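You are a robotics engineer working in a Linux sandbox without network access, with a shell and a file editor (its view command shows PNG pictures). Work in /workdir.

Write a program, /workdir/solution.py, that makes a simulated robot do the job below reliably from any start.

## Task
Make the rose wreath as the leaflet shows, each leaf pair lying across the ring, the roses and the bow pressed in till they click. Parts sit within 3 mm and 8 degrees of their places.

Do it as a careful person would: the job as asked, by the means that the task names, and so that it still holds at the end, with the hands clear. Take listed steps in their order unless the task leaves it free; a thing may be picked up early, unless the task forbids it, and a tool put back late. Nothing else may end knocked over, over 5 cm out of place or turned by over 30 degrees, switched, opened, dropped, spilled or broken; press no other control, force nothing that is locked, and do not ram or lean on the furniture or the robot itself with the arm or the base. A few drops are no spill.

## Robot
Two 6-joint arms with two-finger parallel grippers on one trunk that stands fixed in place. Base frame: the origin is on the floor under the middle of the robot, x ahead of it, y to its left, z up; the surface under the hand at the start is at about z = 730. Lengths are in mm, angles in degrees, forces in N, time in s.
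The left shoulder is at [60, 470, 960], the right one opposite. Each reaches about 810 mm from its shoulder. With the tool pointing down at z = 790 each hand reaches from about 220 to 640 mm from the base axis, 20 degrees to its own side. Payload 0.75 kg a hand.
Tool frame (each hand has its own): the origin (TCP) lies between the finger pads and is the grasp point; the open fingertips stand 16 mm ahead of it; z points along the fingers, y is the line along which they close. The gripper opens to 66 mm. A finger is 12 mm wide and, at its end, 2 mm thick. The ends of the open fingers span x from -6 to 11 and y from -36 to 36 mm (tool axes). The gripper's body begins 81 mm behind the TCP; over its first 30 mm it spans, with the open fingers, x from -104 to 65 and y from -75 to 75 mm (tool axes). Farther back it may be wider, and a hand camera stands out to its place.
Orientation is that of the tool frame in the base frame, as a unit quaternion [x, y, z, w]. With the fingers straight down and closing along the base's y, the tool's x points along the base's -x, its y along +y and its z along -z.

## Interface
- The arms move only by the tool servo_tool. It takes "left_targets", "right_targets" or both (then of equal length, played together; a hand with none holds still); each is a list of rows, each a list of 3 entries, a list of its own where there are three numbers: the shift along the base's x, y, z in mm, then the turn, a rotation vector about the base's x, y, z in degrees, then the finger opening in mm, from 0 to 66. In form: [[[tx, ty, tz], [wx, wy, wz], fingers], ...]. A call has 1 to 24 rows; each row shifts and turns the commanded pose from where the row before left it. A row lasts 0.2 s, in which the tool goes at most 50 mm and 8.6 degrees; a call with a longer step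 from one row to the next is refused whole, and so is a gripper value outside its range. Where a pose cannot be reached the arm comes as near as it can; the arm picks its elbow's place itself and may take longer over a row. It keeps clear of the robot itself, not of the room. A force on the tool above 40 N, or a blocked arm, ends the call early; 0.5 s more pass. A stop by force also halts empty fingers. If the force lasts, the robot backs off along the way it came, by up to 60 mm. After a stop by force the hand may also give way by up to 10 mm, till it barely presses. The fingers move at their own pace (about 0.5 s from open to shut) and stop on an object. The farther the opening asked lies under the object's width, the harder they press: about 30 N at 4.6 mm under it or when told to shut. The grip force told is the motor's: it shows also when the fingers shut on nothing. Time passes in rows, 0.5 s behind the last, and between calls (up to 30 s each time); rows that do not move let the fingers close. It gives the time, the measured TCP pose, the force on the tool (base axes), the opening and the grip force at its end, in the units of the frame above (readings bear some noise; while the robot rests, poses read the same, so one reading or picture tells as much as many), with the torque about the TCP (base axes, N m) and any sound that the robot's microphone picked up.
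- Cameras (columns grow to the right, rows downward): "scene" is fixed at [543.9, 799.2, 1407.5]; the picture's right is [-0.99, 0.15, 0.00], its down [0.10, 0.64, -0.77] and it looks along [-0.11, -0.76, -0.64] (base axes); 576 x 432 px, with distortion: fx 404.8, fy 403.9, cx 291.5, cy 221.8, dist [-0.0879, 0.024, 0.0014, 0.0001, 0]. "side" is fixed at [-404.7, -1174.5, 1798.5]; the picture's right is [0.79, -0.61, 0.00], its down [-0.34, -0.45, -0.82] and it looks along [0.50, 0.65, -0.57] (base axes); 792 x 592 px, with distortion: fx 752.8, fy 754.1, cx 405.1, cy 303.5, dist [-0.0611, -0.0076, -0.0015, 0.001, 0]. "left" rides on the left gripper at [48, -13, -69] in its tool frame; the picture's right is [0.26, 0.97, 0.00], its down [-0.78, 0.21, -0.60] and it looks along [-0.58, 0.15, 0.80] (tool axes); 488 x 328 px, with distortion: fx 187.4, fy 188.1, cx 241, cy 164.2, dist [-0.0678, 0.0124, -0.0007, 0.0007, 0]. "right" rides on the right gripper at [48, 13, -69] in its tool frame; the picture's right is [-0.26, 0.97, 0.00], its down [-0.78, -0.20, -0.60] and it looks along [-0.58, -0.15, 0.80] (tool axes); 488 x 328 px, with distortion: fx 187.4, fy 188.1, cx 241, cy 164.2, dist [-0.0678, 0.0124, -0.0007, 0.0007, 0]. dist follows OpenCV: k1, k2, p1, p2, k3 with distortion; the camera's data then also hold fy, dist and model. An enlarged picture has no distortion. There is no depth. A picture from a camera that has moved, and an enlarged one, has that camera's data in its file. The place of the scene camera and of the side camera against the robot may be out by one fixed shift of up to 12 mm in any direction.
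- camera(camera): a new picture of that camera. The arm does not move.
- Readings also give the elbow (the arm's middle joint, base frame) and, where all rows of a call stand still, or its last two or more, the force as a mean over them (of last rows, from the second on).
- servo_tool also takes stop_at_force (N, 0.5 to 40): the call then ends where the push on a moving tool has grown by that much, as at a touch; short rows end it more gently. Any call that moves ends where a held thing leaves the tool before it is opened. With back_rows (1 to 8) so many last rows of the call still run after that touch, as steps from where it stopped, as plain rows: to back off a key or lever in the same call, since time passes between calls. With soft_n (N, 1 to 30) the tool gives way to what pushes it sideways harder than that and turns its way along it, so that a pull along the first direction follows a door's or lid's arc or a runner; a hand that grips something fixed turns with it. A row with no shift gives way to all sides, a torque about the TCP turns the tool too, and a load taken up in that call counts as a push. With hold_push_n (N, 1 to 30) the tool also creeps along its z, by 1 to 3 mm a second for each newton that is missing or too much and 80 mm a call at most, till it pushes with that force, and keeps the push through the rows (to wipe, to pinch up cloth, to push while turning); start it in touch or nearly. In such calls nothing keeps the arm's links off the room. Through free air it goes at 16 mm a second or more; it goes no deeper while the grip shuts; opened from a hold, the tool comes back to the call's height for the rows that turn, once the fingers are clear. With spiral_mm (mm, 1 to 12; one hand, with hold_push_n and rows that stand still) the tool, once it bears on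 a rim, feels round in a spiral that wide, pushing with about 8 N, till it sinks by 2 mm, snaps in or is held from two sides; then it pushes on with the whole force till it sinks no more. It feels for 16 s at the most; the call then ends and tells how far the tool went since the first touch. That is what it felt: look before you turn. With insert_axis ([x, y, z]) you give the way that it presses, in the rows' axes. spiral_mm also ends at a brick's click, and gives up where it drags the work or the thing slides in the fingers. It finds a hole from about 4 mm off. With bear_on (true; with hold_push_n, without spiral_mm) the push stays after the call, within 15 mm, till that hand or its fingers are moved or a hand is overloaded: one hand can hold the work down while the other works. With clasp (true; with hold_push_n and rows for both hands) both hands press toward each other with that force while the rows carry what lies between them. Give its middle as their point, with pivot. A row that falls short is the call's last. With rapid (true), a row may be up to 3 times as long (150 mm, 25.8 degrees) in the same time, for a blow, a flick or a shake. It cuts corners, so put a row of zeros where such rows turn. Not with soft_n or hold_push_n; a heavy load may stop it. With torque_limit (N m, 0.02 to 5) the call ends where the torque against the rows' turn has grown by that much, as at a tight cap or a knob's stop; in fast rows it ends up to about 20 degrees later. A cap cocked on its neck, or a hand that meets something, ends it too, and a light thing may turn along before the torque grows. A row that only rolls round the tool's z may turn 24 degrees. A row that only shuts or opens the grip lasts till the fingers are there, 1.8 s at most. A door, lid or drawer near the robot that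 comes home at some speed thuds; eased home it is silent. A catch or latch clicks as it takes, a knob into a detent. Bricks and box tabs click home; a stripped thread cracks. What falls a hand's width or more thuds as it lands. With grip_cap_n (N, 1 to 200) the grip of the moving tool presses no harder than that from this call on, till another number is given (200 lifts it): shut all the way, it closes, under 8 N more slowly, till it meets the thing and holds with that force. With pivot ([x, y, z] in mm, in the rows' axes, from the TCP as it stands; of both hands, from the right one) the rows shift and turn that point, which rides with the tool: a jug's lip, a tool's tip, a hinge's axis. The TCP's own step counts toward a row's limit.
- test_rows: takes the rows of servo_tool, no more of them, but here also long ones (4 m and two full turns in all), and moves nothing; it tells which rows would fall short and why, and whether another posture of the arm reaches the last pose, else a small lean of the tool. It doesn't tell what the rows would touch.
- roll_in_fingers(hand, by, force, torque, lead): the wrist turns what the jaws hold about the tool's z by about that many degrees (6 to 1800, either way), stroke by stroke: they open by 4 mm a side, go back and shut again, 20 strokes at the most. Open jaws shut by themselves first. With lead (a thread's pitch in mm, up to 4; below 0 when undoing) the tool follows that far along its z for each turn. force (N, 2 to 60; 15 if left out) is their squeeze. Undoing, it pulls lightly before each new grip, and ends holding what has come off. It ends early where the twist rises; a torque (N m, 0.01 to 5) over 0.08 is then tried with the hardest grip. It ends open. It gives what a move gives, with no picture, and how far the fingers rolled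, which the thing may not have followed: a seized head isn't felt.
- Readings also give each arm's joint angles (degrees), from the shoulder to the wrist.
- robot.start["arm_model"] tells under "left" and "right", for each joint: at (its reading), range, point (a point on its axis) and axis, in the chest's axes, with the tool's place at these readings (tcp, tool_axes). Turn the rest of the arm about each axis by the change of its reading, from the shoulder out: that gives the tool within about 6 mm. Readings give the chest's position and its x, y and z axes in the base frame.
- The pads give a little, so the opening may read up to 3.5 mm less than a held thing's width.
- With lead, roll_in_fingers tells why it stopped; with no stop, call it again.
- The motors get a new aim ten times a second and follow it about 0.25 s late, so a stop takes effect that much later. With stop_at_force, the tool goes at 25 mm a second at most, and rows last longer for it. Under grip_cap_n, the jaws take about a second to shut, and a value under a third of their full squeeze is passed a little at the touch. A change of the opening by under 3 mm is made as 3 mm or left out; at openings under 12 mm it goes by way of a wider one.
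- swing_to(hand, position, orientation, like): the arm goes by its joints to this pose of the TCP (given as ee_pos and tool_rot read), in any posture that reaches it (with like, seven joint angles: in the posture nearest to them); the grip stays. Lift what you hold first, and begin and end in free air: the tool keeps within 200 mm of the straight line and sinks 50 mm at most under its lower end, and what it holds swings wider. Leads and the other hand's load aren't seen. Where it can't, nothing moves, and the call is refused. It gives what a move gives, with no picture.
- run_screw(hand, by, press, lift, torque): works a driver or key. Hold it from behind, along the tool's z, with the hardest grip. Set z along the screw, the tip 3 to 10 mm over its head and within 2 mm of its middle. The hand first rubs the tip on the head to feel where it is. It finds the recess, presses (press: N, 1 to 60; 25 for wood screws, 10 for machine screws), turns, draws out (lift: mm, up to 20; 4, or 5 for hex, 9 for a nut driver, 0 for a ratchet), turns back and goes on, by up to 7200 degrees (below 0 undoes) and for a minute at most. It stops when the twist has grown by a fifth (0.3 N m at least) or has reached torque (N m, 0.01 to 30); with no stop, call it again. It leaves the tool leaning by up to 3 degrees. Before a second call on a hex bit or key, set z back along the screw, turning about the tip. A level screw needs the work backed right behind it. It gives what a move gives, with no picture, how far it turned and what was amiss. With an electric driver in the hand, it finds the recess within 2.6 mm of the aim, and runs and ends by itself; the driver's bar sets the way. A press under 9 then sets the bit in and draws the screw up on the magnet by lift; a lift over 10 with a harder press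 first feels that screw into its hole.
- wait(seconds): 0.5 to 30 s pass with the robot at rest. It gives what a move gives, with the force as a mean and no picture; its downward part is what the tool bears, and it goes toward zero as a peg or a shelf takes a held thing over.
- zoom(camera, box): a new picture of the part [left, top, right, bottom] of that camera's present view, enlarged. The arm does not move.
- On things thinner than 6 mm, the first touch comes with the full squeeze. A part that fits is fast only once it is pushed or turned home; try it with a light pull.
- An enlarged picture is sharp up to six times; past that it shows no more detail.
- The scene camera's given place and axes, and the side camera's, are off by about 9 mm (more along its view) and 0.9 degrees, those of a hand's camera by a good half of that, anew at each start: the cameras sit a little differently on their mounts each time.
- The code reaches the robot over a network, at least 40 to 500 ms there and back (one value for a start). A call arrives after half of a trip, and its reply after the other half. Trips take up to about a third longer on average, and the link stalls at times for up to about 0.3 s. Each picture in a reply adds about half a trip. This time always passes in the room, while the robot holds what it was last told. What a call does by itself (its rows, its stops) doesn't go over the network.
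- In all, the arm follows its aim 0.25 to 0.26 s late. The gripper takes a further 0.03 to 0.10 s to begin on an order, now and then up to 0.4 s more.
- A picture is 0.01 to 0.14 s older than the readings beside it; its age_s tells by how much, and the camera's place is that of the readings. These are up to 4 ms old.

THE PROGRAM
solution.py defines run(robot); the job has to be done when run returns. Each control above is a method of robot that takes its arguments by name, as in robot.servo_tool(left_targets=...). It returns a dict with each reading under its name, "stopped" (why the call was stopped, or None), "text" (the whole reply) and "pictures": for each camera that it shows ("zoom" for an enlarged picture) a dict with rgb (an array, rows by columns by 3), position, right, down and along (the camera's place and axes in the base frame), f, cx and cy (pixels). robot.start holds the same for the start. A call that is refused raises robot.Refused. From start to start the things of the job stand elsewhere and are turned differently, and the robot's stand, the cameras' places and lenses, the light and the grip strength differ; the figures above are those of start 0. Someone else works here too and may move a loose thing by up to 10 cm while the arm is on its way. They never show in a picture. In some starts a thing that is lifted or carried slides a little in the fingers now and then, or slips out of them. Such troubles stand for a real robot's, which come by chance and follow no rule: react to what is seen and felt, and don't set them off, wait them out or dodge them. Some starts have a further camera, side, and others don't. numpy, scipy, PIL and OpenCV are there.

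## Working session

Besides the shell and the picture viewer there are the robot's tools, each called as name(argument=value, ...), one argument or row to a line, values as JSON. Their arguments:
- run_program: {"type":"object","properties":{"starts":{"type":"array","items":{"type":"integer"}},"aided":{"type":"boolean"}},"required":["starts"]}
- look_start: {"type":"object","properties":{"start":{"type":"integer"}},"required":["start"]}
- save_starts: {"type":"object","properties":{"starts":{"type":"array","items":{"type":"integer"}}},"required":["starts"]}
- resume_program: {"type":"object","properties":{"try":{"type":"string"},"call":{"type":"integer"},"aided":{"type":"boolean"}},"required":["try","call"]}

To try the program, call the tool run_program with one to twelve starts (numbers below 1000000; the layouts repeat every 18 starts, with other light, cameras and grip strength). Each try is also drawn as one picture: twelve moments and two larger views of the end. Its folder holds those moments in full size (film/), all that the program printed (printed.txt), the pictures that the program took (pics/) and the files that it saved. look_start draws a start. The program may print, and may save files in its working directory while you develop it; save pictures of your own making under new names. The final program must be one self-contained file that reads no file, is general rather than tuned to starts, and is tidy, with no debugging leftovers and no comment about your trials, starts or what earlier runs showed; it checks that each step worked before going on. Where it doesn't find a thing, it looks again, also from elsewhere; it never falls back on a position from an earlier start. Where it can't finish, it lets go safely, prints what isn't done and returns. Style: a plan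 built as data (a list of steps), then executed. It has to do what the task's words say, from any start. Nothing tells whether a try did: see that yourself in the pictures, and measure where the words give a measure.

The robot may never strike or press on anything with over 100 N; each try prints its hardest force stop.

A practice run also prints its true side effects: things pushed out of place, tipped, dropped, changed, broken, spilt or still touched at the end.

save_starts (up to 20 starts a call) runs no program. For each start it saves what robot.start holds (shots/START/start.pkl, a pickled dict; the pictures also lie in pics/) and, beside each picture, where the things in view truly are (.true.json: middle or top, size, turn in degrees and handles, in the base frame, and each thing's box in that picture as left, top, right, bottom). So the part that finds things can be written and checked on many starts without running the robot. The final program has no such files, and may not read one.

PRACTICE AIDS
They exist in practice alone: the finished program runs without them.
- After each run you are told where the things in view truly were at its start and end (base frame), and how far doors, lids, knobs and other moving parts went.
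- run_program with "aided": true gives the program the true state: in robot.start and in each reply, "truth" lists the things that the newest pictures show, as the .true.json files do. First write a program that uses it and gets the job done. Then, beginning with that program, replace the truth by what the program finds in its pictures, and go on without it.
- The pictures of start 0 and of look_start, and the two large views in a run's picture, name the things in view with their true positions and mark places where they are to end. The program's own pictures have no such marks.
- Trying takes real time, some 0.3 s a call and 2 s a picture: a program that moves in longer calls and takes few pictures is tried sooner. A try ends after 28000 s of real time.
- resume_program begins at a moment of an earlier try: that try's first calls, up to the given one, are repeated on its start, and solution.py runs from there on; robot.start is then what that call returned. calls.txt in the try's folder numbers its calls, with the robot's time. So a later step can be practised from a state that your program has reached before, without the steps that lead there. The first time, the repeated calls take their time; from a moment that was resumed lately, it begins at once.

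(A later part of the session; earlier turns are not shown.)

```bash
cd /workdir; cat src/25_parts.py src/30_arm.py
```

```text
# ---------------------------------------------------------------- the parts' shapes
# A part's origin is the tip of its stem, z runs up the stem, x along the blades or the bow's loops.

def lathe(profile, label, count=20):
    profile = np.array(profile, float)
    return circle(count) * profile[:, 0, None, None] + profile[:, 1, None, None] * UP, True, label


def stem_patch():
    return lathe([(0, 0), (1.45, 0), (2.9, 2), (2.9, 5), (2.9, 8), (2.9, 11), (2.9, 13.3)], STEM, 12)


def leaf_mesh():
    t = np.linspace(0, 1, 15)
    half_width = CubicSpline(np.array([0, 1, 2, 4, 6, 8, 10, 12]) / 12, [4, 7.4, 9.6, 11.45, 10.9, 8.6, 4.95, 0])(t)
    y = half_width[:, None] * [-1, -0.5, 0, 0.5, 1, 1, 0.5, 0, -0.5, -1]
    z = CubicSpline([0, 0.5, 1], [15.4, 19.75, 20.6])(t)[:, None] + 0.01 * y * y + 0.08 * np.abs(y) - np.repeat([0, 0.85], 5)
    blade = np.stack([4 + 36 * t[:, None] + 0 * y, y, z], -1)
    bud = [(2.9, 13.2), (6.5, 13.2), (6.5, 16), (6.55, 19), (6.55, 22), (6.55, 25), (6.55, 27), (6.05, 29), (5.3, 30.9),
           (3, 32.8), (0, 33)]
    return Mesh(stem_patch(), lathe(bud, BUD), (blade, True, BLADE), (blade * [-1, -1, 1], True, BLADE))


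def rose_mesh(label):
    def whorl(radius, height, notch, dip, foot, bulge, phase):
        off_middle = (wrap(np.arange(40) * 9.0, 72) / 36) ** 2
        t = np.linspace(0, 1, 5)[:, None] ** 0.7
        r = foot + (radius - notch * off_middle - foot) * (t + bulge * t * (1 - t))
        z = 17.6 + (height - dip * off_middle - 17.6) * t
        return circle(40, phase) * r[..., None] + z[..., None] * UP, True, label

    return Mesh(stem_patch(), lathe([(2.9, 13), (6, 13), (9.5, 13), (11.1, 17.6)], STEM),
                lathe([(0, 17.7), (6, 17.7), (13, 17.6)], label),
                whorl(22.7, 30.2, 2.4, 3.05, 13.05, 0.11, 0), whorl(18.8, 34.5, 1.25, 2.65, 9.05, 0.36, 33),
                lathe([(16, 35), (12, 37), (8.3, 38.9), (4, 38.9), (0, 38.9)], label))


def bow_mesh():
    square = circle(24) / ((np.abs(circle(24)) ** 8).sum(1) ** 0.125)[:, None]
    knot = np.array([square * [6.9 - inset, 8.7 - inset * (1.26 if inset > 3 else 1), 0] + z * UP for z, inset in (
        (13.6, 4), (13.6, 1.5), (14.05, 0.45), (15.1, 0), (19, 0), (24, 0), (29, 0), (33.4, 0), (34.45, 0.45),
        (34.9, 1.5), (34.9, 4), (34.9, 6.9))])
    t, across = np.linspace(0, np.pi, 23)[:, None], np.linspace(-1, 1, 5)
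    out = np.abs(np.sin(t))
    loop = np.stack([4 + 28.4 * out + 0 * across, across * (4.35 + 9.65 * out),
                     29.6 + 8.05 * np.cos(t) * (0.26 + out ** 1.27) + 0 * across], -1)
    t = np.linspace(0, 1, 10)[:, None] * [0.97, 0.93, 0.88, 0.98, 1.1]
    tail = np.stack([across * (3.5 + 2.85 * t), -37 * t, 25.6 - 8.2 * t + t * (1 - t)], -1) @ about_z(25.2).T + [1.9, -6, 0]
    return Mesh(stem_patch(), (knot, True, GOLD), *[(patch * [side, 1, 1], False, GOLD) for patch in (loop, tail) for side in (1, -1)])


@dataclass(eq=False)
class Kind:
    """A kind of part: its shape and colours, how it may lie, and how it is held."""

    name: str
    mesh: Mesh
    colours: tuple
    symmetry: int       # degrees round the stem after which it looks the same
    middle: np.ndarray
    rests: tuple        # tilt and heading of "up" in the part's frame, for each way it can lie
    width: float        # across the gripped faces
    opening: float      # of the fingers on their way in
    narrowest: float    # opening down to which they must stay clear of blades, loops and tails
    spins: tuple        # turns of the hand round the stem at which the grip is firm
    rolls: tuple        # sideways leans of the hand that the closing fingers put right
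    heights: tuple      # up the stem, where it may be pinched
    turns: tuple        # of its x from the ring's radius, at which it is to sit
    clicks: bool


def rose_kind(name, label):
    return Kind(name, rose_mesh(label), (label,), 72, 28 * UP, ((0, 0), (55, 0), (55, 36), (180, 0)),
                44, 62, 50, tuple(range(0, 360, 36)), (0,), (27,), tuple(range(0, 360, 20)), True)


LEAF = Kind("leaf pair", leaf_mesh(), (BLADE, BUD), 180, 21 * UP, ((0, 0), (47, 90), (65, 90), (105, 90), (180, 0)),
            13, 29, 7, tuple(range(0, 360, 15)), (0,), (24.5, 25.5, 26.5, 27.5, 28.5, 29.5), (0, 180), False)
PINK_ROSE, RED_ROSE = rose_kind("pink rose", PINK), rose_kind("red rose", RED)
BOW = Kind("bow", bow_mesh(), (GOLD,), 360, 27 * UP, ((0, 0), (23, 90), (41, -7), (41, -173), (67, -90), (180, 0)),
           17.4, 36, 22, (0, 180), (0, -10, 10, -20, 20), (31, 32, 33, 34, 16), (90,), True)
KINDS = (LEAF, PINK_ROSE, RED_ROSE, BOW)


def refine_pose(kind, pose, views, shift, swing, spin, reaches=(24, 16, 10, 6, 4, 3)):
    """Fits a part's pose to pictures. shift (mm), swing and spin (degrees) tell how far off the guess may be.

    Gives the pose and the share of the outline found.
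    """
    def moved(x):
        return pose.nudged(np.r_[x[:3], pose.R @ x[3:]], kind.middle)

    def place(x, view):
        return view.camera.local(moved(x).place(kind.mesh.vertices))

    spread = np.r_[np.broadcast_to(shift, 3), swing, swing, spin]
    x, found = fit_outline(views, kind.mesh, kind.colours + (STEM,), place, spread, reaches)
    return moved(x), found
# ---------------------------------------------------------------- the arms and their cameras

UPPER_ARM, FOREARM, HAND = 305.94, 300.0, 199.8
JOINT_RANGE = np.array([[-150, 150], [-60, 79], [14, 150], [-165, 165], [6, 121], [-168, 168]])
JOINT_PLAY, PLAY_BY_REACH = np.array([0.55, 0.45, 0.7, 0.2, 0.15, 0.45]), np.array([0, 0.002, 0, 0, 0, 0])
JOINT_SLACK = np.array([0.05, 0.07, 0.12, 0.1, 0.1, 0.3])
JOINT_SCATTER = np.array([0.05, 0.08, 0.2, 0.08, 0.2, 0.1])
MOUNTS = {"left": Pose([47.8, -12.7, -69.3], turn([-31.13, -24.0, 72.39])),
          "right": Pose([47.8, 12.7, -69.3], turn([-25.68, -33.37, 100.79]))}
PICTURE = (488, 328)
WIDE_OPEN, TRAVEL_HEIGHT = 66.0, 845.0
# Along a finger: z, then the section's extent in x and its extent outward from the gap.
FINGER_SECTIONS = np.array([[16, -2.4, 7.3, 0, 1.8], [-19, -15.7, 14, 3.7, 17.7], [-25, -18, 16, 4.3, 20],
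                            [-32, -20.6, 26, 5, 22], [-38, -23, 30, 5.7, 23], [-58, -26, 27, 6.5, 23]])


class Setback(Exception):
    """A move or a check did not work out; the step may be tried afresh."""


def finger_section(z):
    return [np.interp(-z, -FINGER_SECTIONS[:, 0], FINGER_SECTIONS[:, i]) for i in range(1, 5)]


def finger_mesh(opening):
    patches = []
    for side in (1, -1):
        for heights, label in ((np.linspace(16, -19, 12), FINGER), (np.linspace(-19, -58, 10), KNUCKLE)):
            x0, x1, inner, outer = finger_section(heights)
            patch = np.stack([np.c_[x, side * (opening / 2 + y), heights]
                             for x, y in ((x0, inner), (x1, inner), (x1, outer), (x0, outer))], 1)
            patches.append((np.concatenate([np.tile(patch[0].mean(0), (1, 4, 1)), patch]), True, label))
    return Mesh(*patches)


class View:
    """An undistorted picture of a hand camera, with the joint readings at which it was taken."""

    def __init__(self, arm, picture):
        self.arm, self.joints, self.opening = arm, arm.joints, arm.opening
        self.rgb, self.f, self.centre = picture["rgb"], picture["f"], np.array([picture["cx"], picture["cy"]])
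        self.scores, self.finger_mask = {}, None
        self.camera = arm.pose(self.joints) @ arm.mount

    def pixels(self, points):
        return points[..., :2] / np.maximum(points[..., 2:], 1) * self.f + self.centre

    def project(self, world):
        return self.pixels(self.camera.local(world))

    def rays(self, pixels):
        flat = (np.asarray(pixels, float) - self.centre) / self.f
        return np.concatenate([flat, np.ones(flat.shape[:-1] + (1,))], -1) @ self.camera.R.T

    def on_level(self, pixels, z):
        rays = self.rays(pixels)
        return self.camera.p + rays * (z - self.camera.p[2]) / np.minimum(rays[..., 2:], -1e-3)

    def finger_pixels(self, tool, opening):
        fingers = finger_mesh(opening)
        numbers, _ = draw(self, self.camera.local(tool.place(fingers.vertices)), fingers.faces)
        return cv2.dilate((numbers > 0).astype(np.uint8), np.ones((9, 9))) > 0

    @property
    def hidden(self):
        if self.finger_mask is None:
            self.finger_mask = self.finger_pixels(self.camera @ self.arm.mount.inverse(), self.opening)
        return self.finger_mask

    def hide_fingers(self, tool, opening):
        """Leaves out what the other hand's fingers cover."""
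        self.finger_mask = self.hidden | self.finger_pixels(tool, opening)

    @property
    def balanced(self):
        """The picture white-balanced; a channel that is clipped is not dimmed."""
        if "rgb" not in self.scores:
            smooth = cv2.GaussianBlur(self.rgb.astype(np.float32), (0, 0), 0.8)
            clipped = ramp(smooth, 238, 254)
            self.scores["rgb"] = smooth * np.maximum(self.arm.colour_gain, 1.06 * clipped)
        return self.scores["rgb"]

    def score(self, label):
        if label not in self.scores:
            self.scores[label] = colour_score(self.balanced, label).astype(np.float32)
        return self.scores[label]

    def sample(self, image, world):
        """The image's values at world points (a grid or a list), and whether each is in sight."""
        local = self.camera.local(world)
        at = np.atleast_2d(self.pixels(local)).astype(np.float32)
        at = at[None] if at.ndim == 2 else at
        seen = cv2.remap((~self.hidden).astype(np.uint8), at, None, cv2.INTER_NEAREST).reshape(local.shape[:-1])
        values = cv2.remap(image, at, None, cv2.INTER_LINEAR).reshape(local.shape[:-1] + image.shape[2:])
        return values, (seen > 0) & (local[..., 2] > 10)


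class Errors:
    """What is amiss with an arm's readings: joint offsets, the place of its base and that of its tool."""

    SPREAD = np.array([1.5, 1, 1, 3, 3, 4] + [12, 12, 6, 0.25, 0.25] + [1, 1, 1.5, 0.4, 0.4])

    def __init__(self, shoulder, shares=np.zeros(16)):
        self.shares, values = shares, shares * self.SPREAD
        lean = turn([*values[9:11], 0])
        self.joints = values[:6]
        self.base = Pose(shoulder - lean @ shoulder + values[6:9], lean)
        self.tool = Pose(values[11:14], turn([*values[14:], 0]))


class Arm:
    """One arm: its calibrated kinematics, its moves and its camera.

    Joint values are those of the motors: waist, shoulder, elbow, forearm roll, wrist bend, tool roll.
    Poses are true ones, in the frame in which the ring was found.
    """

    def __init__(self, robot, side):
        self.robot, self.side = robot, side
        self.sign = 1 if side == "left" else -1
        self.shoulder = np.add(robot.start["chest position"], robot.start["arm_model"][side]["point"][1])
        self.mount, self.colour_gain = MOUNTS[side], np.ones(3, np.float32)
        self.errors, self.clicks = Errors(self.shoulder), 0
        self.read(robot.start)
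        self.command, self.grip = self.joints.copy(), WIDE_OPEN
        self.way, self.sag, self.sag_doubt, self.hangs_free = np.zeros(6), np.zeros(6), np.ones(6), False

    def forward(self, q):
        upper = about_z(q[0]) @ about_y(q[1])
        lower = upper @ about_y(q[2])
        R = lower @ about_z(q[3]) @ about_y(q[4]) @ about_z(q[5])
        return Pose(self.shoulder + UPPER_ARM * upper[:, 2] + FOREARM * lower[:, 2] + HAND * R[:, 2], R)

    def backward(self, pose):
        wrist = pose.p - HAND * pose.axis - self.shoulder
        cosine = (wrist @ wrist - UPPER_ARM ** 2 - FOREARM ** 2) / (2 * UPPER_ARM * FOREARM)
        elbow = np.arccos(np.clip(cosine, -1, 1))
        shoulder = (np.arctan2(np.hypot(*wrist[:2]), wrist[2])
                    - np.arctan2(FOREARM * np.sin(elbow), UPPER_ARM + FOREARM * np.cos(elbow)))
        waist, shoulder, elbow = heading(wrist), np.degrees(shoulder), np.degrees(elbow)
        M = (about_z(waist) @ about_y(shoulder + elbow)).T @ pose.R
        return np.array([waist, shoulder, elbow, heading(M[:2, 2]), np.degrees(np.arccos(np.clip(M[2, 2], -1, 1))),
                         heading([-M[2, 0], M[2, 1]])])

    def pose(self, joints=None, errors=None):
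        errors = errors or self.errors
        return errors.base @ self.forward((self.joints if joints is None else joints) + errors.joints) @ errors.tool

    def solve(self, pose):
        return self.backward(self.errors.base.inverse() @ pose @ self.errors.tool.inverse()) - self.errors.joints

    def margin(self, pose):
        """Degrees that the nearest joint has to spare at this pose; below zero it is out of reach."""
        q = self.solve(pose)
        return min((q - JOINT_RANGE[:, 0]).min(), (JOINT_RANGE[:, 1] - q).min())

    def read(self, reply):
        R = Rotation.from_quat(reply[self.side + "_tool_rot"]).as_matrix()
        self.joints = self.backward(Pose(reply[self.side + "_ee_pos"], R))
        self.opening = reply[self.side + "_grip_width"]
        self.force = np.array(reply[self.side + "_ft_force"])

    def look(self, box=(0, 0) + PICTURE):
        picture = self.robot.zoom(camera=self.side, box=list(box))["pictures"]["zoom"]
        R = Rotation.from_matrix(np.array([picture[k] for k in ("right", "down", "along")]).T).as_matrix()
        self.joints = self.backward(Pose(picture["position"], R) @ MOUNTS[self.side].inverse())
        return View(self, picture)

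    def look_at(self, point, size):
        """An enlarged picture that spans size mm round the point."""
        local = (self.pose() @ self.mount).local(point)
        f, picture = self.robot.start["pictures"][self.side]["f"], np.array(PICTURE)
        depth = max(local[2], 20)
        half = np.clip(size * f / depth * np.linalg.norm(local) / depth, 56, picture[1]) * picture / picture[1] / 2
        middle = np.clip(picture / 2 + local[:2] / depth * f, half, picture - half)
        return self.look([int(round(v)) for v in (*(middle - half), *(middle + half))])

    def viewpoint(self, point, distance, azimuth, tilt, gaze=15):
        """Tool pose from which the camera sees the point ahead of the fingers, gaze degrees off the tool's axis."""
        R = tool_axes(azimuth, tilt)
        sight = np.array([-np.sin(np.radians(gaze)), 0.1 * self.sign, np.cos(np.radians(gaze))])
        return Pose(point - R @ (self.mount.p + distance * sight), R)

    def azimuth(self, point):
        return heading(point - self.shoulder)

    def run_rows(self, rows, **options):
        reply = self.robot.servo_tool(**{self.side + "_targets": rows}, **options)
        self.read(reply)
        self.clicks += any(line.startswith("heard") and "snap" in line for line in reply["text"].splitlines())
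        if reply["stopped"]:
            self.command, self.way, self.hangs_free = self.joints.copy(), np.zeros(6), False
        return reply

    def follow(self, path, **options):
        """Steps the command through a list of joint values. Gives the reason if the robot stopped early."""
        rows, before = [], self.forward(self.command)
        for q in path:
            after = self.forward(q)
            shift, spin = after.p - before.p, turn_of(after.R @ before.R.T)
            count = int(max(np.linalg.norm(shift) / 48, np.linalg.norm(spin) / 8.4)) + 1
            rows += [[list(shift / count), list(spin / count), self.grip]] * count
            before = after
        self.command = np.array(path[-1])
        for first in range(0, len(rows), 24):
            stopped = self.run_rows(rows[first:first + 24], **options)["stopped"]
            if stopped:
                return stopped
        return None

    def lead(self):
        """How far the command has to be ahead of the joints, for their sag and their play."""
        reach = np.linalg.norm((self.forward(self.joints).p - self.shoulder)[:2])
        return self.sag + (JOINT_PLAY + PLAY_BY_REACH * reach) * self.way / 2

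    def move(self, pose, pace=40.0, floor=None, touching=False):
        """Moves by the joints at pace mm a row; with floor, the TCP stays above it. Gives the reason for a stop."""
        if self.margin(pose) < -3:
            return "out of reach"
        if self.hangs_free:
            gain = self.sag_doubt / (self.sag_doubt + JOINT_SCATTER ** 2)
            self.sag = self.sag + gain * (self.command - self.joints - self.lead())
            self.sag_doubt = (1 - gain) * self.sag_doubt
        start, here = self.joints, self.pose()
        change = self.solve(pose) - start
        self.way = np.where(np.abs(change) > JOINT_SLACK, np.sign(change), self.way)
        self.sag_doubt = self.sag_doubt + 0.07 ** 2 + (0.02 * np.abs(change).max()) ** 2
        self.hangs_free = not touching
        length = max(np.linalg.norm(pose.p - here.p), 5.5 * np.linalg.norm(turn_of(pose.R @ here.R.T)),
                     4.5 * np.abs(change).max())
        count = int(length / pace) + 1
        shares = np.r_[np.arange(1, count) / count, 1 - 0.4 / count, 1 - 0.12 / count, 1]
        path = [start + share * change for share in shares]
        if floor is not None:
            for i, q in enumerate(path[:-1]):
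                passing = self.pose(q)
                raised = passing.shifted(UP * max(min(floor, here.p[2], pose.p[2]) - passing.p[2], 0))
                if self.margin(raised) > -8:
                    path[i] = self.solve(raised)
        return self.follow([q + self.lead() for q in path])

    def travel(self, pose, pace=40.0):
        """Goes to the pose over the top of everything on the table."""
        here = self.pose()
        if here.p[2] < TRAVEL_HEIGHT - 20 and np.linalg.norm((here.p - pose.p)[:2]) > 15:
            self.move(here.shifted((TRAVEL_HEIGHT - here.p[2]) * UP), pace=20)
        stopped = self.move(pose.shifted(max(TRAVEL_HEIGHT - pose.p[2], 0) * UP), pace, floor=TRAVEL_HEIGHT)
        if pose.p[2] < TRAVEL_HEIGHT and not stopped:
            stopped = self.move(pose, pace=15)
        if stopped:
            raise Setback(f"the {self.side} arm did not get there: {stopped}")

    def set_grip(self, opening, rows=1, **options):
        self.grip = float(opening)
        self.run_rows([[[0, 0, 0], [0, 0, 0], self.grip]] * rows, **options)
```

```bash
cd /workdir; cat src/40_ring.py src/45_bench.py src/50_setup.py src/60_finding.py
```

```text
# ---------------------------------------------------------------- the ring as the frame of the job

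def level_grid(centre, half, step):
    """World points of a level square round the centre, and their offsets from it."""
    ticks = np.arange(-half, half + step / 2, step)
    offsets = np.stack(np.meshgrid(ticks, ticks, indexing="ij"), -1)
    return centre + np.concatenate([offsets, np.zeros(offsets.shape[:2] + (1,))], -1), offsets


def match_band(view, label, centre, radii, rim, search, step):
    """Where near the centre a level band of this material shows best, and its contrast with the rim round it."""
    half = step * np.ceil((radii[1] + rim) / step)
    world, offsets = level_grid(centre, half + search, step)
    values, seen = view.sample(view.score(label), world)
    radius = np.linalg.norm(level_grid(centre, half, step)[1], axis=-1)
    band = ramp(radius, radii[0] - step / 2, radii[0] + step / 2) * ramp(radius, radii[1] + step / 2, radii[1] - step / 2)
    around = (1 - band) * (radius < radii[1] + rim) * (radius > (radii[0] - rim if label == FOAM else radii[1] - 1))
    means = []
    for mask in (band.astype(np.float32), around.astype(np.float32)):
        area = cv2.matchTemplate(seen.astype(np.float32), mask, cv2.TM_CCORR)
        least = mask.sum() * (0.35 if label == FOAM else 0.9)
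        means.append(np.where(area > least, cv2.matchTemplate(values * seen, mask, cv2.TM_CCORR) / (area + 1e-3), np.nan))
    contrast = np.nan_to_num(means[0] - means[1])
    i, j = np.unravel_index(np.argmax(contrast), contrast.shape)
    if min(i, j) == 0 or max(i, j) == len(contrast) - 1:
        return centre, 0.0
    near = contrast[i - 1:i + 2, j - 1:j + 2]
    fine = [(line[0] - line[2]) / 2 / min(line[0] - 2 * line[1] + line[2], -1e-6) for line in (near[:, 1], near[1])]
    return centre + [*((np.array([i, j]) + fine - (len(contrast) - 1) / 2) * step), 0], float(contrast[i, j])


def find_eyelet(view, hole, search):
    """The pixel of the brass eyelet near this point, or None."""
    if not view.sample(view.score(BRASS), hole[None])[1][0]:
        return None
    place, contrast = match_band(view, BRASS, hole, (3.8, EYELET_RADIUS), 2.5, search, 0.4)
    (green, seen) = view.sample(view.score(FOAM), place + 9.5 * circle(12))
    return view.project(place) if contrast > 0.35 and seen.any() and green[seen].mean() > 0.6 else None


def balance_colours(view, centre):
    """Sets the camera's white balance from the board inside the ring."""
    colours, seen = view.sample(view.rgb.astype(np.float32), level_grid(centre, 40, 4)[0])
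    if seen.sum() > 40:
        gain = BOARD_COLOUR / np.median(colours[seen], axis=0)
        view.arm.colour_gain = (gain / gain[1]).astype(np.float32)
        view.scores.clear()


def loop_heading(views_and_centres):
    """Direction from the ring's middle to its red hanging loop."""
    angles = np.arange(360)
    redness = np.zeros(360)
    for view, centre in views_and_centres:
        points = centre - 6 * UP + np.arange(120, 146, 2.0)[:, None, None] * circle(360)
        values, seen = view.sample(view.score(RED), points)
        redness += np.minimum((values * seen).sum(0), 3)
    window = np.abs(wrap(angles[:, None] - angles)) <= 8
    best = np.argmax((window @ redness + 2) * (1.5 + np.cos(np.radians(angles))))
    weights = window[best] * (redness + 1e-6)
    return float(wrap(best + weights @ wrap(angles - best) / weights.sum()))


def sight_eyelets(view, holes, search):
    """Pairs of a hole and the pixel where its eyelet shows."""
    found = [(hole, find_eyelet(view, hole, search)) for hole in holes]
    return [(hole, pixel) for hole, pixel in found if pixel is not None]


def register_ring(view, ring):
    """Eyelets in a picture whose camera pose is still rough."""
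    centre, contrast = match_band(view, FOAM, ring.p, RING_RADII, 14, 75, 3)
    if contrast < 0.4:
        return []
    holes = ring.place(HOLE_CIRCLE * circle(HOLE_COUNT))
    spins = np.arange(-12.5, 13, 1.0)
    brass = []
    for spin in spins:
        around = centre + HOLE_CIRCLE * circle(HOLE_COUNT, heading(ring.R[:, 0]) + spin)
        values, seen = view.sample(view.score(BRASS), around[:, None] + 4.5 * circle(8))
        brass.append((values * seen).sum())
    around = centre + HOLE_CIRCLE * circle(HOLE_COUNT, heading(ring.R[:, 0]) + spins[np.argmax(brass)])
    found = [(hole, find_eyelet(view, guess, 10)) for hole, guess in zip(holes, around)]
    return [(hole, pixel) for hole, pixel in found if pixel is not None]


def calibrate_joints(arm, sightings):
    """Fits the arm's errors to (view, eyelets) sightings; gives the median miss in mm."""
    def misses(x):
        parts = []
        for view, eyelets in sightings:
            holes, pixels = map(np.array, zip(*eyelets))
            local = (arm.pose(view.joints, Errors(arm.shoulder, x)) @ arm.mount).local(holes)
            parts.append(((view.pixels(local) - pixels) * local[:, 2:] / view.f).ravel())
        return np.concatenate(parts)

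    x = arm.errors.shares
    for scale in (None, 2.0, 0.7):
        weight = 1 / 2 if scale is None else 2 / np.sqrt(1 + (misses(x) / scale) ** 2)
        x = least_squares(lambda y: np.r_[misses(y) * weight, y], x, max_nfev=8).x
    arm.errors = Errors(arm.shoulder, x)
    return float(np.median(np.abs(misses(x))))


def calibrate_mount(arm, views):
    """Fits the camera's place on the gripper to the fingers' outline in pictures of one box with changing backgrounds."""
    view, fingers = views[0], finger_mesh(views[0].opening)
    view.scores = {"rgb": np.max([v.balanced for v in views], axis=0)}
    mount = MOUNTS[arm.side]
    best = (-1, mount)
    for along in (0, 9, -9):
        start = mount.shifted(along * mount.axis)
        x, found = fit_outline([view], fingers, [FINGER], lambda x, _: start.nudged(x).local(fingers.vertices),
                               [8, 8, 8, 0.4, 0.4, 0.4], (45, 35, 25, 16, 10, 6, 4, 3, 3))
        best = max(best, (found, start.nudged(x)), key=lambda pair: pair[0])
    arm.mount = best[1]
    return best[0]


# ---------------------------------------------------------------- room for the hands

# In the ring's frame: x from, x to, y from, y to, top.
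FIXTURES = ((-167, 157, -402, 402, BOARD_TOP), (-136, 82, -240, -210, RING_TOP), (-136, 20, -355, -325, RING_TOP),
            (-121, 81, 260, 290, RING_TOP), (-121, 81, 340, 370, RING_TOP), (-121, -89, 184, 216, RING_TOP))
LEAFLET_FOOT, LEAFLET_HALF_WIDTH, LEAFLET_RISE = 165.0, 230.0, 1.73
PARTS_TOP = 779.0
PLATFORM_FRONT, PLATFORM_TOP = 195.0, 838.0


class Relief:
    """Heights over a level grid, to tell how far a hand stays above things."""

    def __init__(self, frame, half, step, floor):
        self.frame, self.half, self.step = frame, np.array(half), step
        self.x, self.y = np.meshgrid(*(np.arange(-h, h + step / 2, step) for h in half), indexing="ij")
        self.heights = np.full(self.x.shape, floor, np.float32)

    def cells(self, points):
        at = np.round((self.frame.local(points)[..., :2] + self.half) / self.step).astype(int)
        return tuple(np.moveaxis(np.clip(at, 0, np.array(self.heights.shape) - 1), -1, 0))

    def add(self, points):
        np.maximum.at(self.heights, self.cells(points), points[:, 2])

    def widen(self, margin):
        size = 2 * round(margin / self.step) + 1
        self.heights = cv2.dilate(self.heights, cv2.getStructuringElement(cv2.MORPH_ELLIPSE, (size, size)))
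        return self

    def gap(self, points):
        return float((points[..., 2] - self.heights[self.cells(points)]).min())


def bench_relief(ring, things=()):
    """The table, the board with its holders, the ring, the leaflet, the robot's platform and other things."""
    relief = Relief(ring, (400, 700), 2.0, TABLE_TOP)
    x, y, heights = relief.x, relief.y, relief.heights
    for x0, x1, y0, y1, top in FIXTURES:
        heights[(x0 <= x) & (x <= x1) & (y0 <= y) & (y <= y1)] = top
    heights[np.abs(np.hypot(x, y) - HOLE_CIRCLE) <= RING_RADII[1] - HOLE_CIRCLE] = RING_TOP
    leaflet = (x > LEAFLET_FOOT) & (np.abs(y) < LEAFLET_HALF_WIDTH)
    heights[leaflet] = np.minimum(TABLE_TOP + LEAFLET_RISE * (x[leaflet] - LEAFLET_FOOT + 5), 1005)
    heights[ring.place(np.stack([x, y, 0 * x], -1))[..., 0] < PLATFORM_FRONT] = PLATFORM_TOP
    for points in things:
        relief.add(points)
    return relief.widen(4)


@lru_cache(maxsize=None)
def hand_points(opening=WIDE_OPEN):
    """Points of the fingers' sweep, the gripper's body, the camera and the wrist, in the tool's frame."""
    points = []
    for z in (16, 13, 10, 6, 1, -5, -12, -19, -38, -58):
        x0, x1, inner, outer = finger_section(z)
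        across = np.linspace(inner, opening / 2 + outer, 6)
        points.append(grid(np.linspace(x0, x1, 4), np.r_[-across, across], [z]))
    body = grid(np.linspace(-104, 65, 14), np.linspace(-75, 75, 13), [-81])
    rims = grid([-104, 65], np.linspace(-75, 75, 13), [-96, -111])
    camera = grid([30, 48, 64], np.linspace(-32, 32, 6), [-60])
    wrist = [55 * circle(12) + z * UP for z in (-150, -210)]
    return np.vstack([*points, body, rims, camera, *wrist])


def in_sight(relief, camera, point):
    """Whether nothing stands between the camera and the neighbourhood of the point."""
    length = np.linalg.norm(camera - point)
    return relief.gap(point + np.arange(70, length, 4)[:, None] * (camera - point) / length) > 4


def vantage(arm, relief, point, distance, swing, tilt):
    """A pose in reach and clear of things from which the camera sees the point, as near as may be to the one asked."""
    options = sorted(((more_tilt, farther, share) for more_tilt in (0, -12, 10, -24, 20, 30, 40) for farther in (0, 40, 90, 160)
                      for share in (1, 0.5, 0)), key=lambda option: abs(option[0]) / 10 + option[1] / 30 + 3 * (1 - option[2]))
    for more_tilt, farther, share in options:
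        pose = arm.viewpoint(point, distance + farther, arm.azimuth(point) + share * swing, tilt + more_tilt)
        if (arm.margin(pose) > 5 and pose.p[2] > PARTS_TOP + 40 and relief.gap(pose.place(hand_points())) > 20
                and in_sight(relief, (pose @ arm.mount).p, point)):
            return pose
    raise Setback(f"the {arm.side} hand has no place from which to look at {np.round(point)}")


RING_AREA = np.array([470.0, 0.0, RING_TOP])
CALIBRATION_VIEWS = ((230, 0, 15), (210, -55, 25), (215, 60, 5), (200, 25, 42), (260, -25, -8), (190, 85, 28),
                     (200, -85, 10), (300, 0, 35))
FINGER_BOX = (104, 30, 384, 218)


def park(arm):
    rest = Pose([260, 400 * arm.sign, 980], tool_axes(-20 * arm.sign, 0))
    if np.linalg.norm(arm.pose().p - rest.p) > 60:
        arm.travel(rest)


def glimpse_ring(arm, area):
    """A picture of the ring and its middle, or None."""
    for ahead, aside in ((0, 0), (70, 0), (-70, 0), (0, 110), (0, -110)):
        point = area + [ahead, aside, 0]
        poses = (arm.viewpoint(point, 380, 0.5 * arm.azimuth(point), tilt) for tilt in (15, 22, 30, 38))
        pose = next((pose for pose in poses if arm.margin(pose) > 4), None)
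        if pose is None:
            continue
        arm.travel(pose)
        view = arm.look()
        centre, contrast = match_band(view, FOAM, area, RING_RADII, 14, 240, 4)
        if contrast > 0.4:
            balance_colours(view, centre)
            return arm.look_at(centre, 340), centre
    return None


def locate_ring(arms):
    glimpses = []
    for arm in arms:
        glimpses.append(glimpse_ring(arm, RING_AREA))
        park(arm)
    if None in glimpses:
        raise Setback("the ring is not to be seen")
    yaw = loop_heading(glimpses)
    return Pose(np.mean([centre for _, centre in glimpses], axis=0), about_z(yaw if abs(yaw) > 10 else 0))


def calibrate(arm, ring):
    """Fits the camera's mount to the fingers, and the arm's errors to the ring's eyelets seen from many sides."""
    views, finger_views = [], []
    for distance, swing, tilt in CALIBRATION_VIEWS:
        for nearer in (0, 40, 80, 120):
            azimuth = arm.azimuth(ring.p)
            pose = arm.viewpoint(ring.p - nearer * circle(1, azimuth)[0], distance, azimuth + swing, tilt)
            pose = pose.shifted(max(865 - pose.p[2], 0) * UP)
            if arm.margin(pose) > 4 and ring.local(pose.p)[0] < 60:
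                arm.move(pose, floor=880)
                finger_views.append(arm.look(FINGER_BOX))
                views.append(arm.look_at(ring.p, 250))
                break
    park(arm)
    finger_views.append(arm.look(FINGER_BOX))
    if calibrate_mount(arm, finger_views) < 0.3:
        raise Setback(f"the {arm.side} camera does not make out its fingers")
    holes = ring.place(HOLE_CIRCLE * circle(HOLE_COUNT))
    for search in (None, 5):
        sightings = []
        for view in views:
            view.camera, view.finger_mask = arm.pose(view.joints) @ arm.mount, None
            eyelets = register_ring(view, ring) if search is None else sight_eyelets(view, holes, search)
            if len(eyelets) >= 3:
                sightings.append((view, eyelets))
        if len(sightings) < 3 or calibrate_joints(arm, sightings) > 1.5:
            raise Setback(f"the {arm.side} camera does not make out the ring's eyelets")


def track_ring(arm, ring):
    """The ring's pose by a fresh look, in case it has been moved."""
    glimpse = glimpse_ring(arm, ring.p)
    if glimpse is None:
        return ring
    view, centre = glimpse
    yaw = loop_heading([glimpse])
    if np.linalg.norm(centre - ring.p) < 7 and abs(wrap(yaw - heading(ring.R[:, 0]))) < 7:
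        return ring
    rough = Pose(centre, about_z(yaw))
    eyelets = register_ring(view, rough)
    if len(eyelets) < 3:
        return rough
    model = np.array([rough.local(hole)[:2] @ [1, 1j] for hole, _ in eyelets])
    seen = np.array([view.on_level(pixel, RING_TOP)[:2] @ [1, 1j] for _, pixel in eyelets])
    spin = np.angle(np.vdot(model - model.mean(), seen - seen.mean()))
    middle = seen.mean() - np.exp(1j * spin) * model.mean()
    return Pose([middle.real, middle.imag, RING_TOP], about_z(np.degrees(spin)))


# ---------------------------------------------------------------- finding the loose parts

SIGHT_LEVEL, MOSAIC_STEP = 757.0, 2.0
USUAL_AREA = {LEAF: 1200, PINK_ROSE: 1600, RED_ROSE: 1600, BOW: 2400}


@dataclass(eq=False)
class Sighting:
    """A patch of a part's colour on the table: its points, at the height of the part's top."""

    kind: Kind
    footprint: np.ndarray

    @property
    def point(self):
        return np.r_[self.footprint.mean(0)[:2], SIGHT_LEVEL]

    @property
    def share(self):
        return len(self.footprint) * MOSAIC_STEP ** 2 / USUAL_AREA[self.kind]


def spot_parts(views, ring, seated):
    """The patches that may be loose parts, in a mosaic of the views."""
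    step = MOSAIC_STEP
    x, y = np.meshgrid(np.arange(-240, 260, step), np.arange(-570, 570, step), indexing="ij")
    world = ring.place(np.stack([x, y, 0 * x + SIGHT_LEVEL - ring.p[2]], -1))
    searched = (x < LEAFLET_FOOT) | (np.abs(y) > LEAFLET_HALF_WIDTH + 15)
    off_ring = np.abs(np.hypot(x, y) - HOLE_CIRCLE) > 34
    sightings = []
    for kind in KINDS:
        mosaic, steepest = np.zeros(x.shape), np.full(x.shape, 0.45)
        for view in views:
            values, seen = view.sample(view.score(kind.colours[0]), world)
            if BUD in kind.colours:
                values = np.maximum(values, off_ring * view.sample(view.score(BUD), world)[0])
            steepness = seen * (view.camera.p[2] - SIGHT_LEVEL) / np.linalg.norm(world - view.camera.p, axis=-1)
            mosaic, steepest = np.where(steepness > steepest, values, mosaic), np.maximum(steepest, steepness)
        taken = [pose.place(kind.mesh.vertices) for other, pose in seated if other is kind]
        if kind in (PINK_ROSE, RED_ROSE):
            taken.append(ring.place(grid(np.arange(122, 146, 3), np.arange(-12, 13, 3), [0])))
        free = np.ones(x.shape, np.uint8)
        for points in taken:
            i, j = np.round((ring.local(points)[:, :2] - [x[0, 0], y[0, 0]]) / step).astype(int).T
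            free[i, j] = 0
        free = cv2.erode(free, np.ones((13, 13)))
        mask = cv2.morphologyEx(((mosaic > 0.5) & searched).astype(np.uint8) * free, cv2.MORPH_OPEN, np.ones((2, 2)))
        count, numbers = cv2.connectedComponents(cv2.dilate(mask, cv2.getStructuringElement(cv2.MORPH_ELLIPSE, (11, 11))))
        for number in range(1, count):
            top = PARTS_TOP - 6 * (kind is LEAF)
            sightings.append(Sighting(kind, world[(numbers == number) & (mask > 0)] + (top - SIGHT_LEVEL) * UP))
    return [sighting for sighting in sightings if 0.12 < sighting.share < 3.5]


def postures(kind):
    """Rotations in which a part may be found."""
    for tilt, bearing in kind.rests:
        lying = turn(np.cross(circle(1, bearing)[0], UP) * tilt)
        for yaw in range(0, kind.symmetry if tilt % 180 == 0 else 360, 20):
            yield about_z(yaw) @ lying


def silhouette(view, kind, pose):
    numbers, _ = draw(view, view.camera.local(pose.place(kind.mesh.vertices)), kind.mesh.faces)
    return np.r_[False, np.isin(kind.mesh.labels, kind.colours)][numbers].astype(np.float32)


def evidence(view, kind):
    """For each pixel from 1 (the part's colour) to -1 (something else); 0 behind the fingers."""
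    return (2 * np.max([view.score(label) for label in kind.colours], axis=0) - 1) * ~view.hidden


def recognise(kind, point, views):
    """The pose of the part that the views show near the point, and the share of its outline found."""
    def coarse(image):
        return cv2.resize(image.astype(np.float32), None, fx=0.25, fy=0.25, interpolation=cv2.INTER_AREA)

    search = 20
    signs = [evidence(view, kind) for view in views]
    padded = [np.pad(coarse(sign), search) for sign in signs]
    guesses = []
    for R in postures(kind):
        total, rays = 0, []
        for view, image in zip(views, padded):
            match = cv2.matchTemplate(image, coarse(silhouette(view, kind, Pose(point - R @ kind.middle, R))), cv2.TM_CCORR)
            _, best, _, at = cv2.minMaxLoc(match)
            total += best
            rays.append(view.rays(view.project(point) + 4 * (np.array(at) - search)))
        origins = [view.camera.p for view in views]
        middle = nearest_point(origins, rays)
        miss = max(np.linalg.norm(np.cross(middle - o, ray)) / np.linalg.norm(ray) for o, ray in zip(origins, rays))
        if miss < 8 and TABLE_TOP < middle[2] < PARTS_TOP + 10:
            guesses.append((total, Pose(middle - R @ kind.middle, R)))
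    fits = []
    for _, guess in sorted(guesses, key=lambda pair: -pair[0])[:8]:
        pose, found = refine_pose(kind, guess, views, 5, 6, 12, (14, 10, 6, 4, 3))
        fits.append((pose, found, sum((silhouette(view, kind, pose) * sign).sum() for view, sign in zip(views, signs))))
    if not fits:
        return None, 0.0
    fullest = max(max(cover for _, _, cover in fits), 1)
    return max(fits, key=lambda fit: fit[1] + fit[2] / fullest)[:2]


def survey_views(arm, ring, aside):
    """Pictures of the arm's side of the table; aside moves the viewpoints for a second look."""
    views, relief = [], bench_relief(ring)
    for ahead in (110, -20, -150):
        point = ring.place([ahead + aside / 4, (320 + aside) * arm.sign, 0])
        arm.travel(vantage(arm, relief, point, 320, -arm.azimuth(point), 0))
        views.append(arm.look())
    return views


def measure(arm, relief, kind, point):
    """Looks at a part from two sides; gives its pose, or None."""
    views = []
    arm.grip = WIDE_OPEN
    for swing, tilt in ((30, 25), (-30, 5)):
        arm.travel(vantage(arm, relief, point, 165, swing, tilt))
        views.append(arm.look_at(point, 130))
    pose, found = recognise(kind, point, views)
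    return pose if found > 0.5 else None
```

```bash
cd /workdir; cat src/70_planning.py src/80_handling.py
```

```text
# ---------------------------------------------------------------- choosing grasps, places and lookouts

PINCH = np.array([2.0, 0.0, 11.0])
SETTING_PITCHES = (-35, -29, -22, -14, -6, 2, 10, 17, 24, 30, 35, 40, 44)
TURNING_PITCHES = (-150, -120, -90, -70, -50, 55, 70, 90, 120, 150, 180)
STEM_LENGTH, RELEASE_PLAY = 13.0, 9.0


@dataclass(eq=False)
class Place:
    """Where a part is to go: its pose there, and the hole's number if it is one."""

    pose: Pose
    hole: int = None
    cost: float = 0.0


@dataclass(eq=False)
class Route:
    """An arm, its grasp (the tool in the part's frame), the grasp once the fingers have closed, and the place."""

    cost: float
    arm: Arm
    grasp: Pose
    closed: Pose
    place: Place


def fingers_meet(points, narrowest, widest, margin):
    """Whether the fingers, between two openings, come within the margin of any of these points of the tool's frame."""
    x, y, z = points.T
    x0, x1, inner, outer = finger_section(z)
    return np.any((z < 16 + margin) & (x0 - margin < x) & (x < x1 + margin)
                  & (narrowest / 2 + inner - margin < np.abs(y)) & (np.abs(y) < widest / 2 + outer + margin))


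@lru_cache(maxsize=None)
def grasps(kind):
    """Cost, grasp and closed grasp for each way to pinch a part without the fingers meeting the rest of it."""
    frail = kind.mesh.surface[np.linalg.norm(kind.mesh.surface[:, :2], axis=1) > kind.width / 2 + 1]
    fits = sorted((abs(height - kind.heights[0]) / 4 + (1.5 - margin) / 2, height, margin)
                  for height in kind.heights for margin in (1.5, 1.0, 0.4))
    options = []
    for spin, pitch in grid(kind.spins, SETTING_PITCHES + TURNING_PITCHES):
        R = tool_axes(spin, pitch)
        for cost, height, margin in fits:
            closed = Pose(height * UP - R @ PINCH, R)
            if not fingers_meet(closed.local(frail), kind.narrowest, kind.opening, margin):
                cost += 0.5 * (kind is LEAF) * np.sin(np.radians(spin)) ** 2
                options += [(cost + (roll / 12) ** 2, closed.nudged(np.r_[0, 0, 0, roll * circle(1, spin)[0]], PINCH), closed)
                            for roll in kind.rolls]
                break
    return options


def strain(arm, relief, tool, opening):
    """How hard it is for the arm to work at this pose: 0 is easy, infinity impossible."""
    lean = np.degrees(np.arccos(np.clip(-tool.axis[2], -1, 1)))
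    margin = arm.margin(tool) if lean < 65 else 0
    if margin > 2:
        margin = min(margin, arm.margin(tool.backed(45)) + 2, arm.margin(tool.shifted(60 * UP)) + 2)
    if margin <= 2:
        return np.inf
    gap = relief.gap(tool.place(hand_points(opening)))
    if gap < 2:
        return np.inf
    return (max(16 - margin, 0) / 10) ** 2 + (max(8 - gap, 0) / 6) ** 2 + (lean / 35) ** 2


def best_place(arm, relief, kind, grasp, places, limit=np.inf):
    """The cost and the place to which the arm can best bring a part that it holds so."""
    best = limit, None
    for place in sorted(places, key=lambda place: place.cost):
        if place.cost >= best[0]:
            break
        cost = place.cost + strain(arm, relief, (place.pose @ grasp).shifted(2 * UP), kind.width + RELEASE_PLAY)
        if cost < best[0]:
            best = cost, place
    return best


def ways_to_pick(arms, relief, kind, pose):
    """Cost, arm, grasp and closed grasp for each way to take the part at this pose, the easiest first."""
    picks = [(cost + strain(arm, relief, pose @ grasp, kind.opening), arm, grasp, closed)
             for arm in arms if np.linalg.norm(pose.p - arm.shoulder) < 800 for cost, grasp, closed in grasps(kind)]
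    return sorted(picks, key=lambda pick: pick[0])


def best_route(picks, relief, kind, places, limit):
    """The easiest way to take the part to one of the places, if there is one under the cost limit."""
    best = None
    for cost, arm, grasp, closed in picks:
        if cost >= limit:
            break
        more, place = best_place(arm, relief, kind, closed, places, limit - cost)
        if place is not None:
            best, limit = Route(cost + more, arm, grasp, closed, place), cost + more
    return best


def hole_mouth(ring, hole):
    return ring.place(HOLE_CIRCLE * circle(HOLE_COUNT)[hole])


def seats(ring, kind, hole):
    foot = hole_mouth(ring, hole) - STEM_LENGTH * UP
    return [Place(Pose(foot, ring.R @ about_z(hole * 360 / HOLE_COUNT + spin)), hole) for spin in kind.turns]


def free_spot(arms, relief, ring):
    """The free spot of the board that both arms reach best."""
    spots = ring.place(grid(np.arange(-135, 136, 15), np.arange(-200, 201, 10), [BOARD_TOP - RING_TOP]))
    room = cv2.distanceTransform((relief.heights <= BOARD_TOP).astype(np.uint8), cv2.DIST_L2, 3) * relief.step
    far = np.max([np.linalg.norm((spots - arm.shoulder)[:, :2], axis=1) for arm in arms], axis=0)
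    cramped = np.maximum(54 - room[relief.cells(spots)], 0) + np.maximum(PLATFORM_FRONT + 130 - spots[:, 0], 0) / 4
    return spots[np.argmin(far + 6 * cramped)]


def standing_places(spot):
    return [Place(Pose(spot, about_z(yaw))) for yaw in range(0, 360, 20)]


def lying_places(spot, kind, pose):
    """Ways to lay a part down on the spot; best is the more upright, with its top toward the robot."""
    places, across = [], np.cross(pose.axis, UP) + 1e-6 * pose.R[:, 0]
    for righting, yaw, drop in grid(np.arange(0, pose.tilt + 1, 25), np.arange(0, 360, 30), (1, 30)):
        R = about_z(yaw) @ turn(righting * across / np.linalg.norm(across)) @ pose.R
        lowest = (kind.mesh.vertices @ R[2]).min()
        lying = Pose(spot - (R @ kind.middle) * [1, 1, 0] + (drop - lowest) * UP, R)
        places.append(Place(lying, cost=max(lying.tilt - 65, 0) / 15 + 2 * (1 + lying.axis[0]) + drop / 12))
    return places


def lookout(observer, relief, tool, part, point, things):
    """A pose from which the observer sees the point under a part that the other hand, at this tool pose, holds.

    part and things are points that may be in the way.
    """
    hand = tool.place(hand_points())
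    others, blockers = cKDTree(hand), np.vstack([hand, part, *things]) - point
    best = (np.inf, None)
    for swing, elevation, distance in grid(np.arange(-75, 76, 15), (30, 24, 36, 42), (330, 380, 440, 520)):
        azimuth = observer.azimuth(point) + swing
        pose = observer.viewpoint(point, distance, azimuth, 60 - elevation, gaze=30)
        sight = (pose @ observer.mount).p - point
        sight /= np.linalg.norm(sight)
        cost = distance / 200 + abs(elevation - 30) / 20 + (swing / 80) ** 2 + 0.6 * abs(sight @ tool.R[:, 0])
        if cost >= best[0] or observer.margin(pose) < 5:
            continue
        own = pose.place(hand_points())
        along = blockers @ sight
        clear = np.linalg.norm(blockers - along[:, None] * sight, axis=1)[along > 8].min()
        cost += max(9 - clear, 0) / 2
        if (cost < best[0] and relief.gap(own) > 22 and in_sight(relief, (pose @ observer.mount).p, point)
                and others.query(own[::3])[0].min() > 55):
            best = (cost, pose)
    if best[1] is None:
        raise Setback(f"the {observer.side} hand has no place from which to watch")
    return best[1]


# ---------------------------------------------------------------- taking, setting and pressing a part

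GRIP_FORCE = 22.0
FINGERTIP = np.array([2.5, 0.0, 16.0])


def settle(arm, tool, tolerance, pace=8.0, tries=5):
    """Moves till the fingertips are within the tolerance of where this tool pose has them."""
    for _ in range(tries):
        if arm.move(tool, pace):
            raise Setback(f"the {arm.side} hand was stopped on its way")
        miss = np.linalg.norm(arm.pose().place(FINGERTIP) - tool.place(FINGERTIP))
        if miss < tolerance:
            return
    if miss > tolerance + 2.5:
        raise Setback(f"the {arm.side} hand stays {miss:.0f} mm off its aim")


class Hold:
    """A part in the fingers: its pose in the tool's frame, and how much the foam is squashed.

    offset leads from where the holding arm reckons the part to where the other arm's camera sees it.
    """

    def __init__(self, arm, kind, held):
        self.arm, self.kind, self.held, self.offset = arm, kind, held, np.zeros(3)
        self.squash = min((arm.opening + 1.5) / kind.width, 1)

    @property
    def pose(self):
        return (self.arm.pose() @ self.held).shifted(self.offset)

    def tool_for(self, pose):
        return pose.shifted(-self.offset) @ self.held.inverse()

    def shape(self, held, squash):
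        points, middle = held.place(self.kind.mesh.vertices), held.place(self.kind.middle)
        points[:, 1] = middle[1] + (points[:, 1] - middle[1]) * squash
        return points

    def fit(self, own, side, guess, slack):
        tool, middle = self.arm.pose(), self.kind.middle

        def place(x, view):
            points = self.shape(guess.nudged(x, middle), self.squash + x[6] / 20)
            if view is own:
                return self.arm.mount.local(points)
            return view.camera.local(tool.place(points) + self.offset + x[7:])

        spread = np.r_[slack * np.array([2, 1, 2, 3, 6, 3]), 2, [] if side is None else [2.5, 2.5, 2.5]]
        x, found = fit_outline([own] if side is None else [own, side], self.kind.mesh, self.kind.colours + (STEM,),
                               place, spread, (24, 16, 10, 6, 4, 3))
        return found, guess.nudged(x, middle), self.squash + x[6] / 20, self.offset + (0 if side is None else x[7:])

    def sight(self, side=None, guesses=()):
        """Measures the part afresh in the hand's own camera, and in a view from the side if there is one."""
        own = self.arm.look_at((self.arm.pose() @ self.held).place(self.kind.middle), 100)
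        if side is not None:
            side.hide_fingers(self.arm.pose().shifted(self.offset), self.arm.opening)
        fits = [self.fit(own, side, guess, 1.0) for guess in (self.held, *guesses)]
        if max(fit[0] for fit in fits) < 0.6:
            slips = ([0, 0, 6, 0, 0, 0], [6, 0, 0, 0, 0, 0], [-6, 0, 0, 0, 0, 0], [0, 0, 0, 0, 22, 0], [0, 0, 0, 0, -22, 0])
            fits += [self.fit(own, side, self.held.nudged(np.array(slip), self.kind.middle), 2.0) for slip in slips]
        found, held, squash, offset = max(fits, key=lambda fit: fit[0])
        if found < 0.35 or self.arm.opening < 0.25 * self.kind.width:
            raise Setback(f"the {self.kind.name} is not in the fingers")
        self.held, self.squash, self.offset = held, squash, offset

    def bring(self, goal, height, pace=4.0, touching=False):
        """Moves the stem's tip to this height over the goal; the hand only turns if the part is clearly askew."""
        goal, here = goal.shifted(height * UP), self.pose
        if touching or np.linalg.norm(turn_of(goal.R @ here.R.T)) < 2:
            goal = Pose(goal.p, here.R)
        stopped = self.arm.move(self.tool_for(goal), pace, touching=touching)
        if stopped:
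            raise Setback(f"the {self.kind.name} could not be brought to its place: {stopped}")

    def twist(self, degrees, sink=0.0):
        """Turns the part round the upright through its stem's tip, and lowers it."""
        here = self.pose
        self.arm.move(self.tool_for(Pose(here.p - sink * UP, about_z(degrees) @ here.R)), 2.5, touching=True)

    def release(self):
        """Opens the fingers by degrees, so that the part can settle between them, and draws the hand back."""
        openings = self.kind.width + np.array([1.5, 1.5, 1.5, 5, 5, RELEASE_PLAY])
        self.arm.grip = float(openings[-1])
        self.arm.run_rows([[[0, 0, 0], [0, 0, 0], float(opening)] for opening in openings])
        self.arm.move(self.arm.pose().backed(32), pace=6)


def grip(route, kind, pose):
    """Closes the fingers on the part at this pose, after a last look at it."""
    arm = route.arm
    arm.grip = kind.opening
    arm.travel((pose @ route.grasp).backed(55))
    settle(arm, (pose @ route.grasp).backed(24), 3.0)
    view = arm.look_at(pose.place(kind.middle), 115)
    pose, found = refine_pose(kind, pose, [view], 3, 1.5, 3)
    if found < 0.45:
        raise Setback(f"the {kind.name} is no longer where it was seen")
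    settle(arm, (pose @ route.grasp).backed(7), 2.0, pace=5)
    settle(arm, pose @ route.grasp, 1.5, pace=4)
    arm.set_grip(0, rows=8, grip_cap_n=GRIP_FORCE)
    return Hold(arm, kind, arm.pose().inverse() @ pose)


def feed_stem(hold, observer, goal):
    """Feeds the stem into the hole in light pecks, each aimed by the observer's camera.

    goal is the part's pose with its tip in the hole's mouth; gives it as the observer has seen it.
    """
    hold.bring(goal, 11, pace=8)
    for peck in range(10):
        side = observer.look_at(goal.p + 12 * UP, 85)
        eyelet = find_eyelet(side, goal.p, 5 if peck else 12)
        if eyelet is not None:
            goal = Pose(side.on_level(eyelet, RING_TOP), goal.R)
        elif peck == 0:
            raise Setback("the hole is not where it was")
        hold.sight(side)
        if np.linalg.norm((hold.pose.p - goal.p)[:2]) > 2 or np.linalg.norm(turn_of(goal.R @ hold.pose.R.T)) > 3:
            hold.bring(goal, 6)
        for depth in (4.5, 7.5):
            hold.bring(goal, -depth, pace=2.5, touching=True)
            side = observer.look_at(goal.p + 12 * UP, 85)
            hold.sight(side)
            sunk = RING_TOP - hold.pose.p[2]
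            if sunk > 3.8:
                return goal
            if depth - sunk > 3:
                break
        hold.offset = hold.offset + side.on_level(side.project(hold.pose.p), RING_TOP - 0.3) - hold.pose.p
        hold.bring(goal, 7)
    raise Setback(f"the stem of the {hold.kind.name} does not find the hole")


def plumb(hold, observer, pose):
    """Holds the part upright just over the pose, by the observer's camera."""
    hold.bring(pose, 10, pace=8)
    for height in (5, 4):
        hold.sight(observer.look_at(pose.p + 16 * UP, 90))
        hold.bring(pose, height)


def press(arm, kind, pose):
    """Presses on the part's top with the fingertips till it clicks. Tells whether it did."""
    top = pose.place(kind.mesh.vertices[:, 2].max() * UP)
    R, heard = arm.pose().R, arm.clicks
    edge = FINGERTIP + [np.clip(-25 * R[2, 0], -4.8, 4.8), 0, 0]
    tool = Pose(top - R @ edge, R)
    arm.grip = 8.0
    settle(arm, tool.shifted(7 * UP), 2.0, pace=4)
    for depth in (11, 17, 23, 29) if kind.clicks else (6,):
        if arm.move(tool.shifted(-depth * UP), pace=3, touching=True) or arm.clicks > heard:
            break
    arm.move(tool.shifted(4 * UP), pace=4, touching=True)
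    arm.grip = kind.opening
    arm.move(tool.shifted(28 * UP), pace=8)
    return arm.clicks > heard
```

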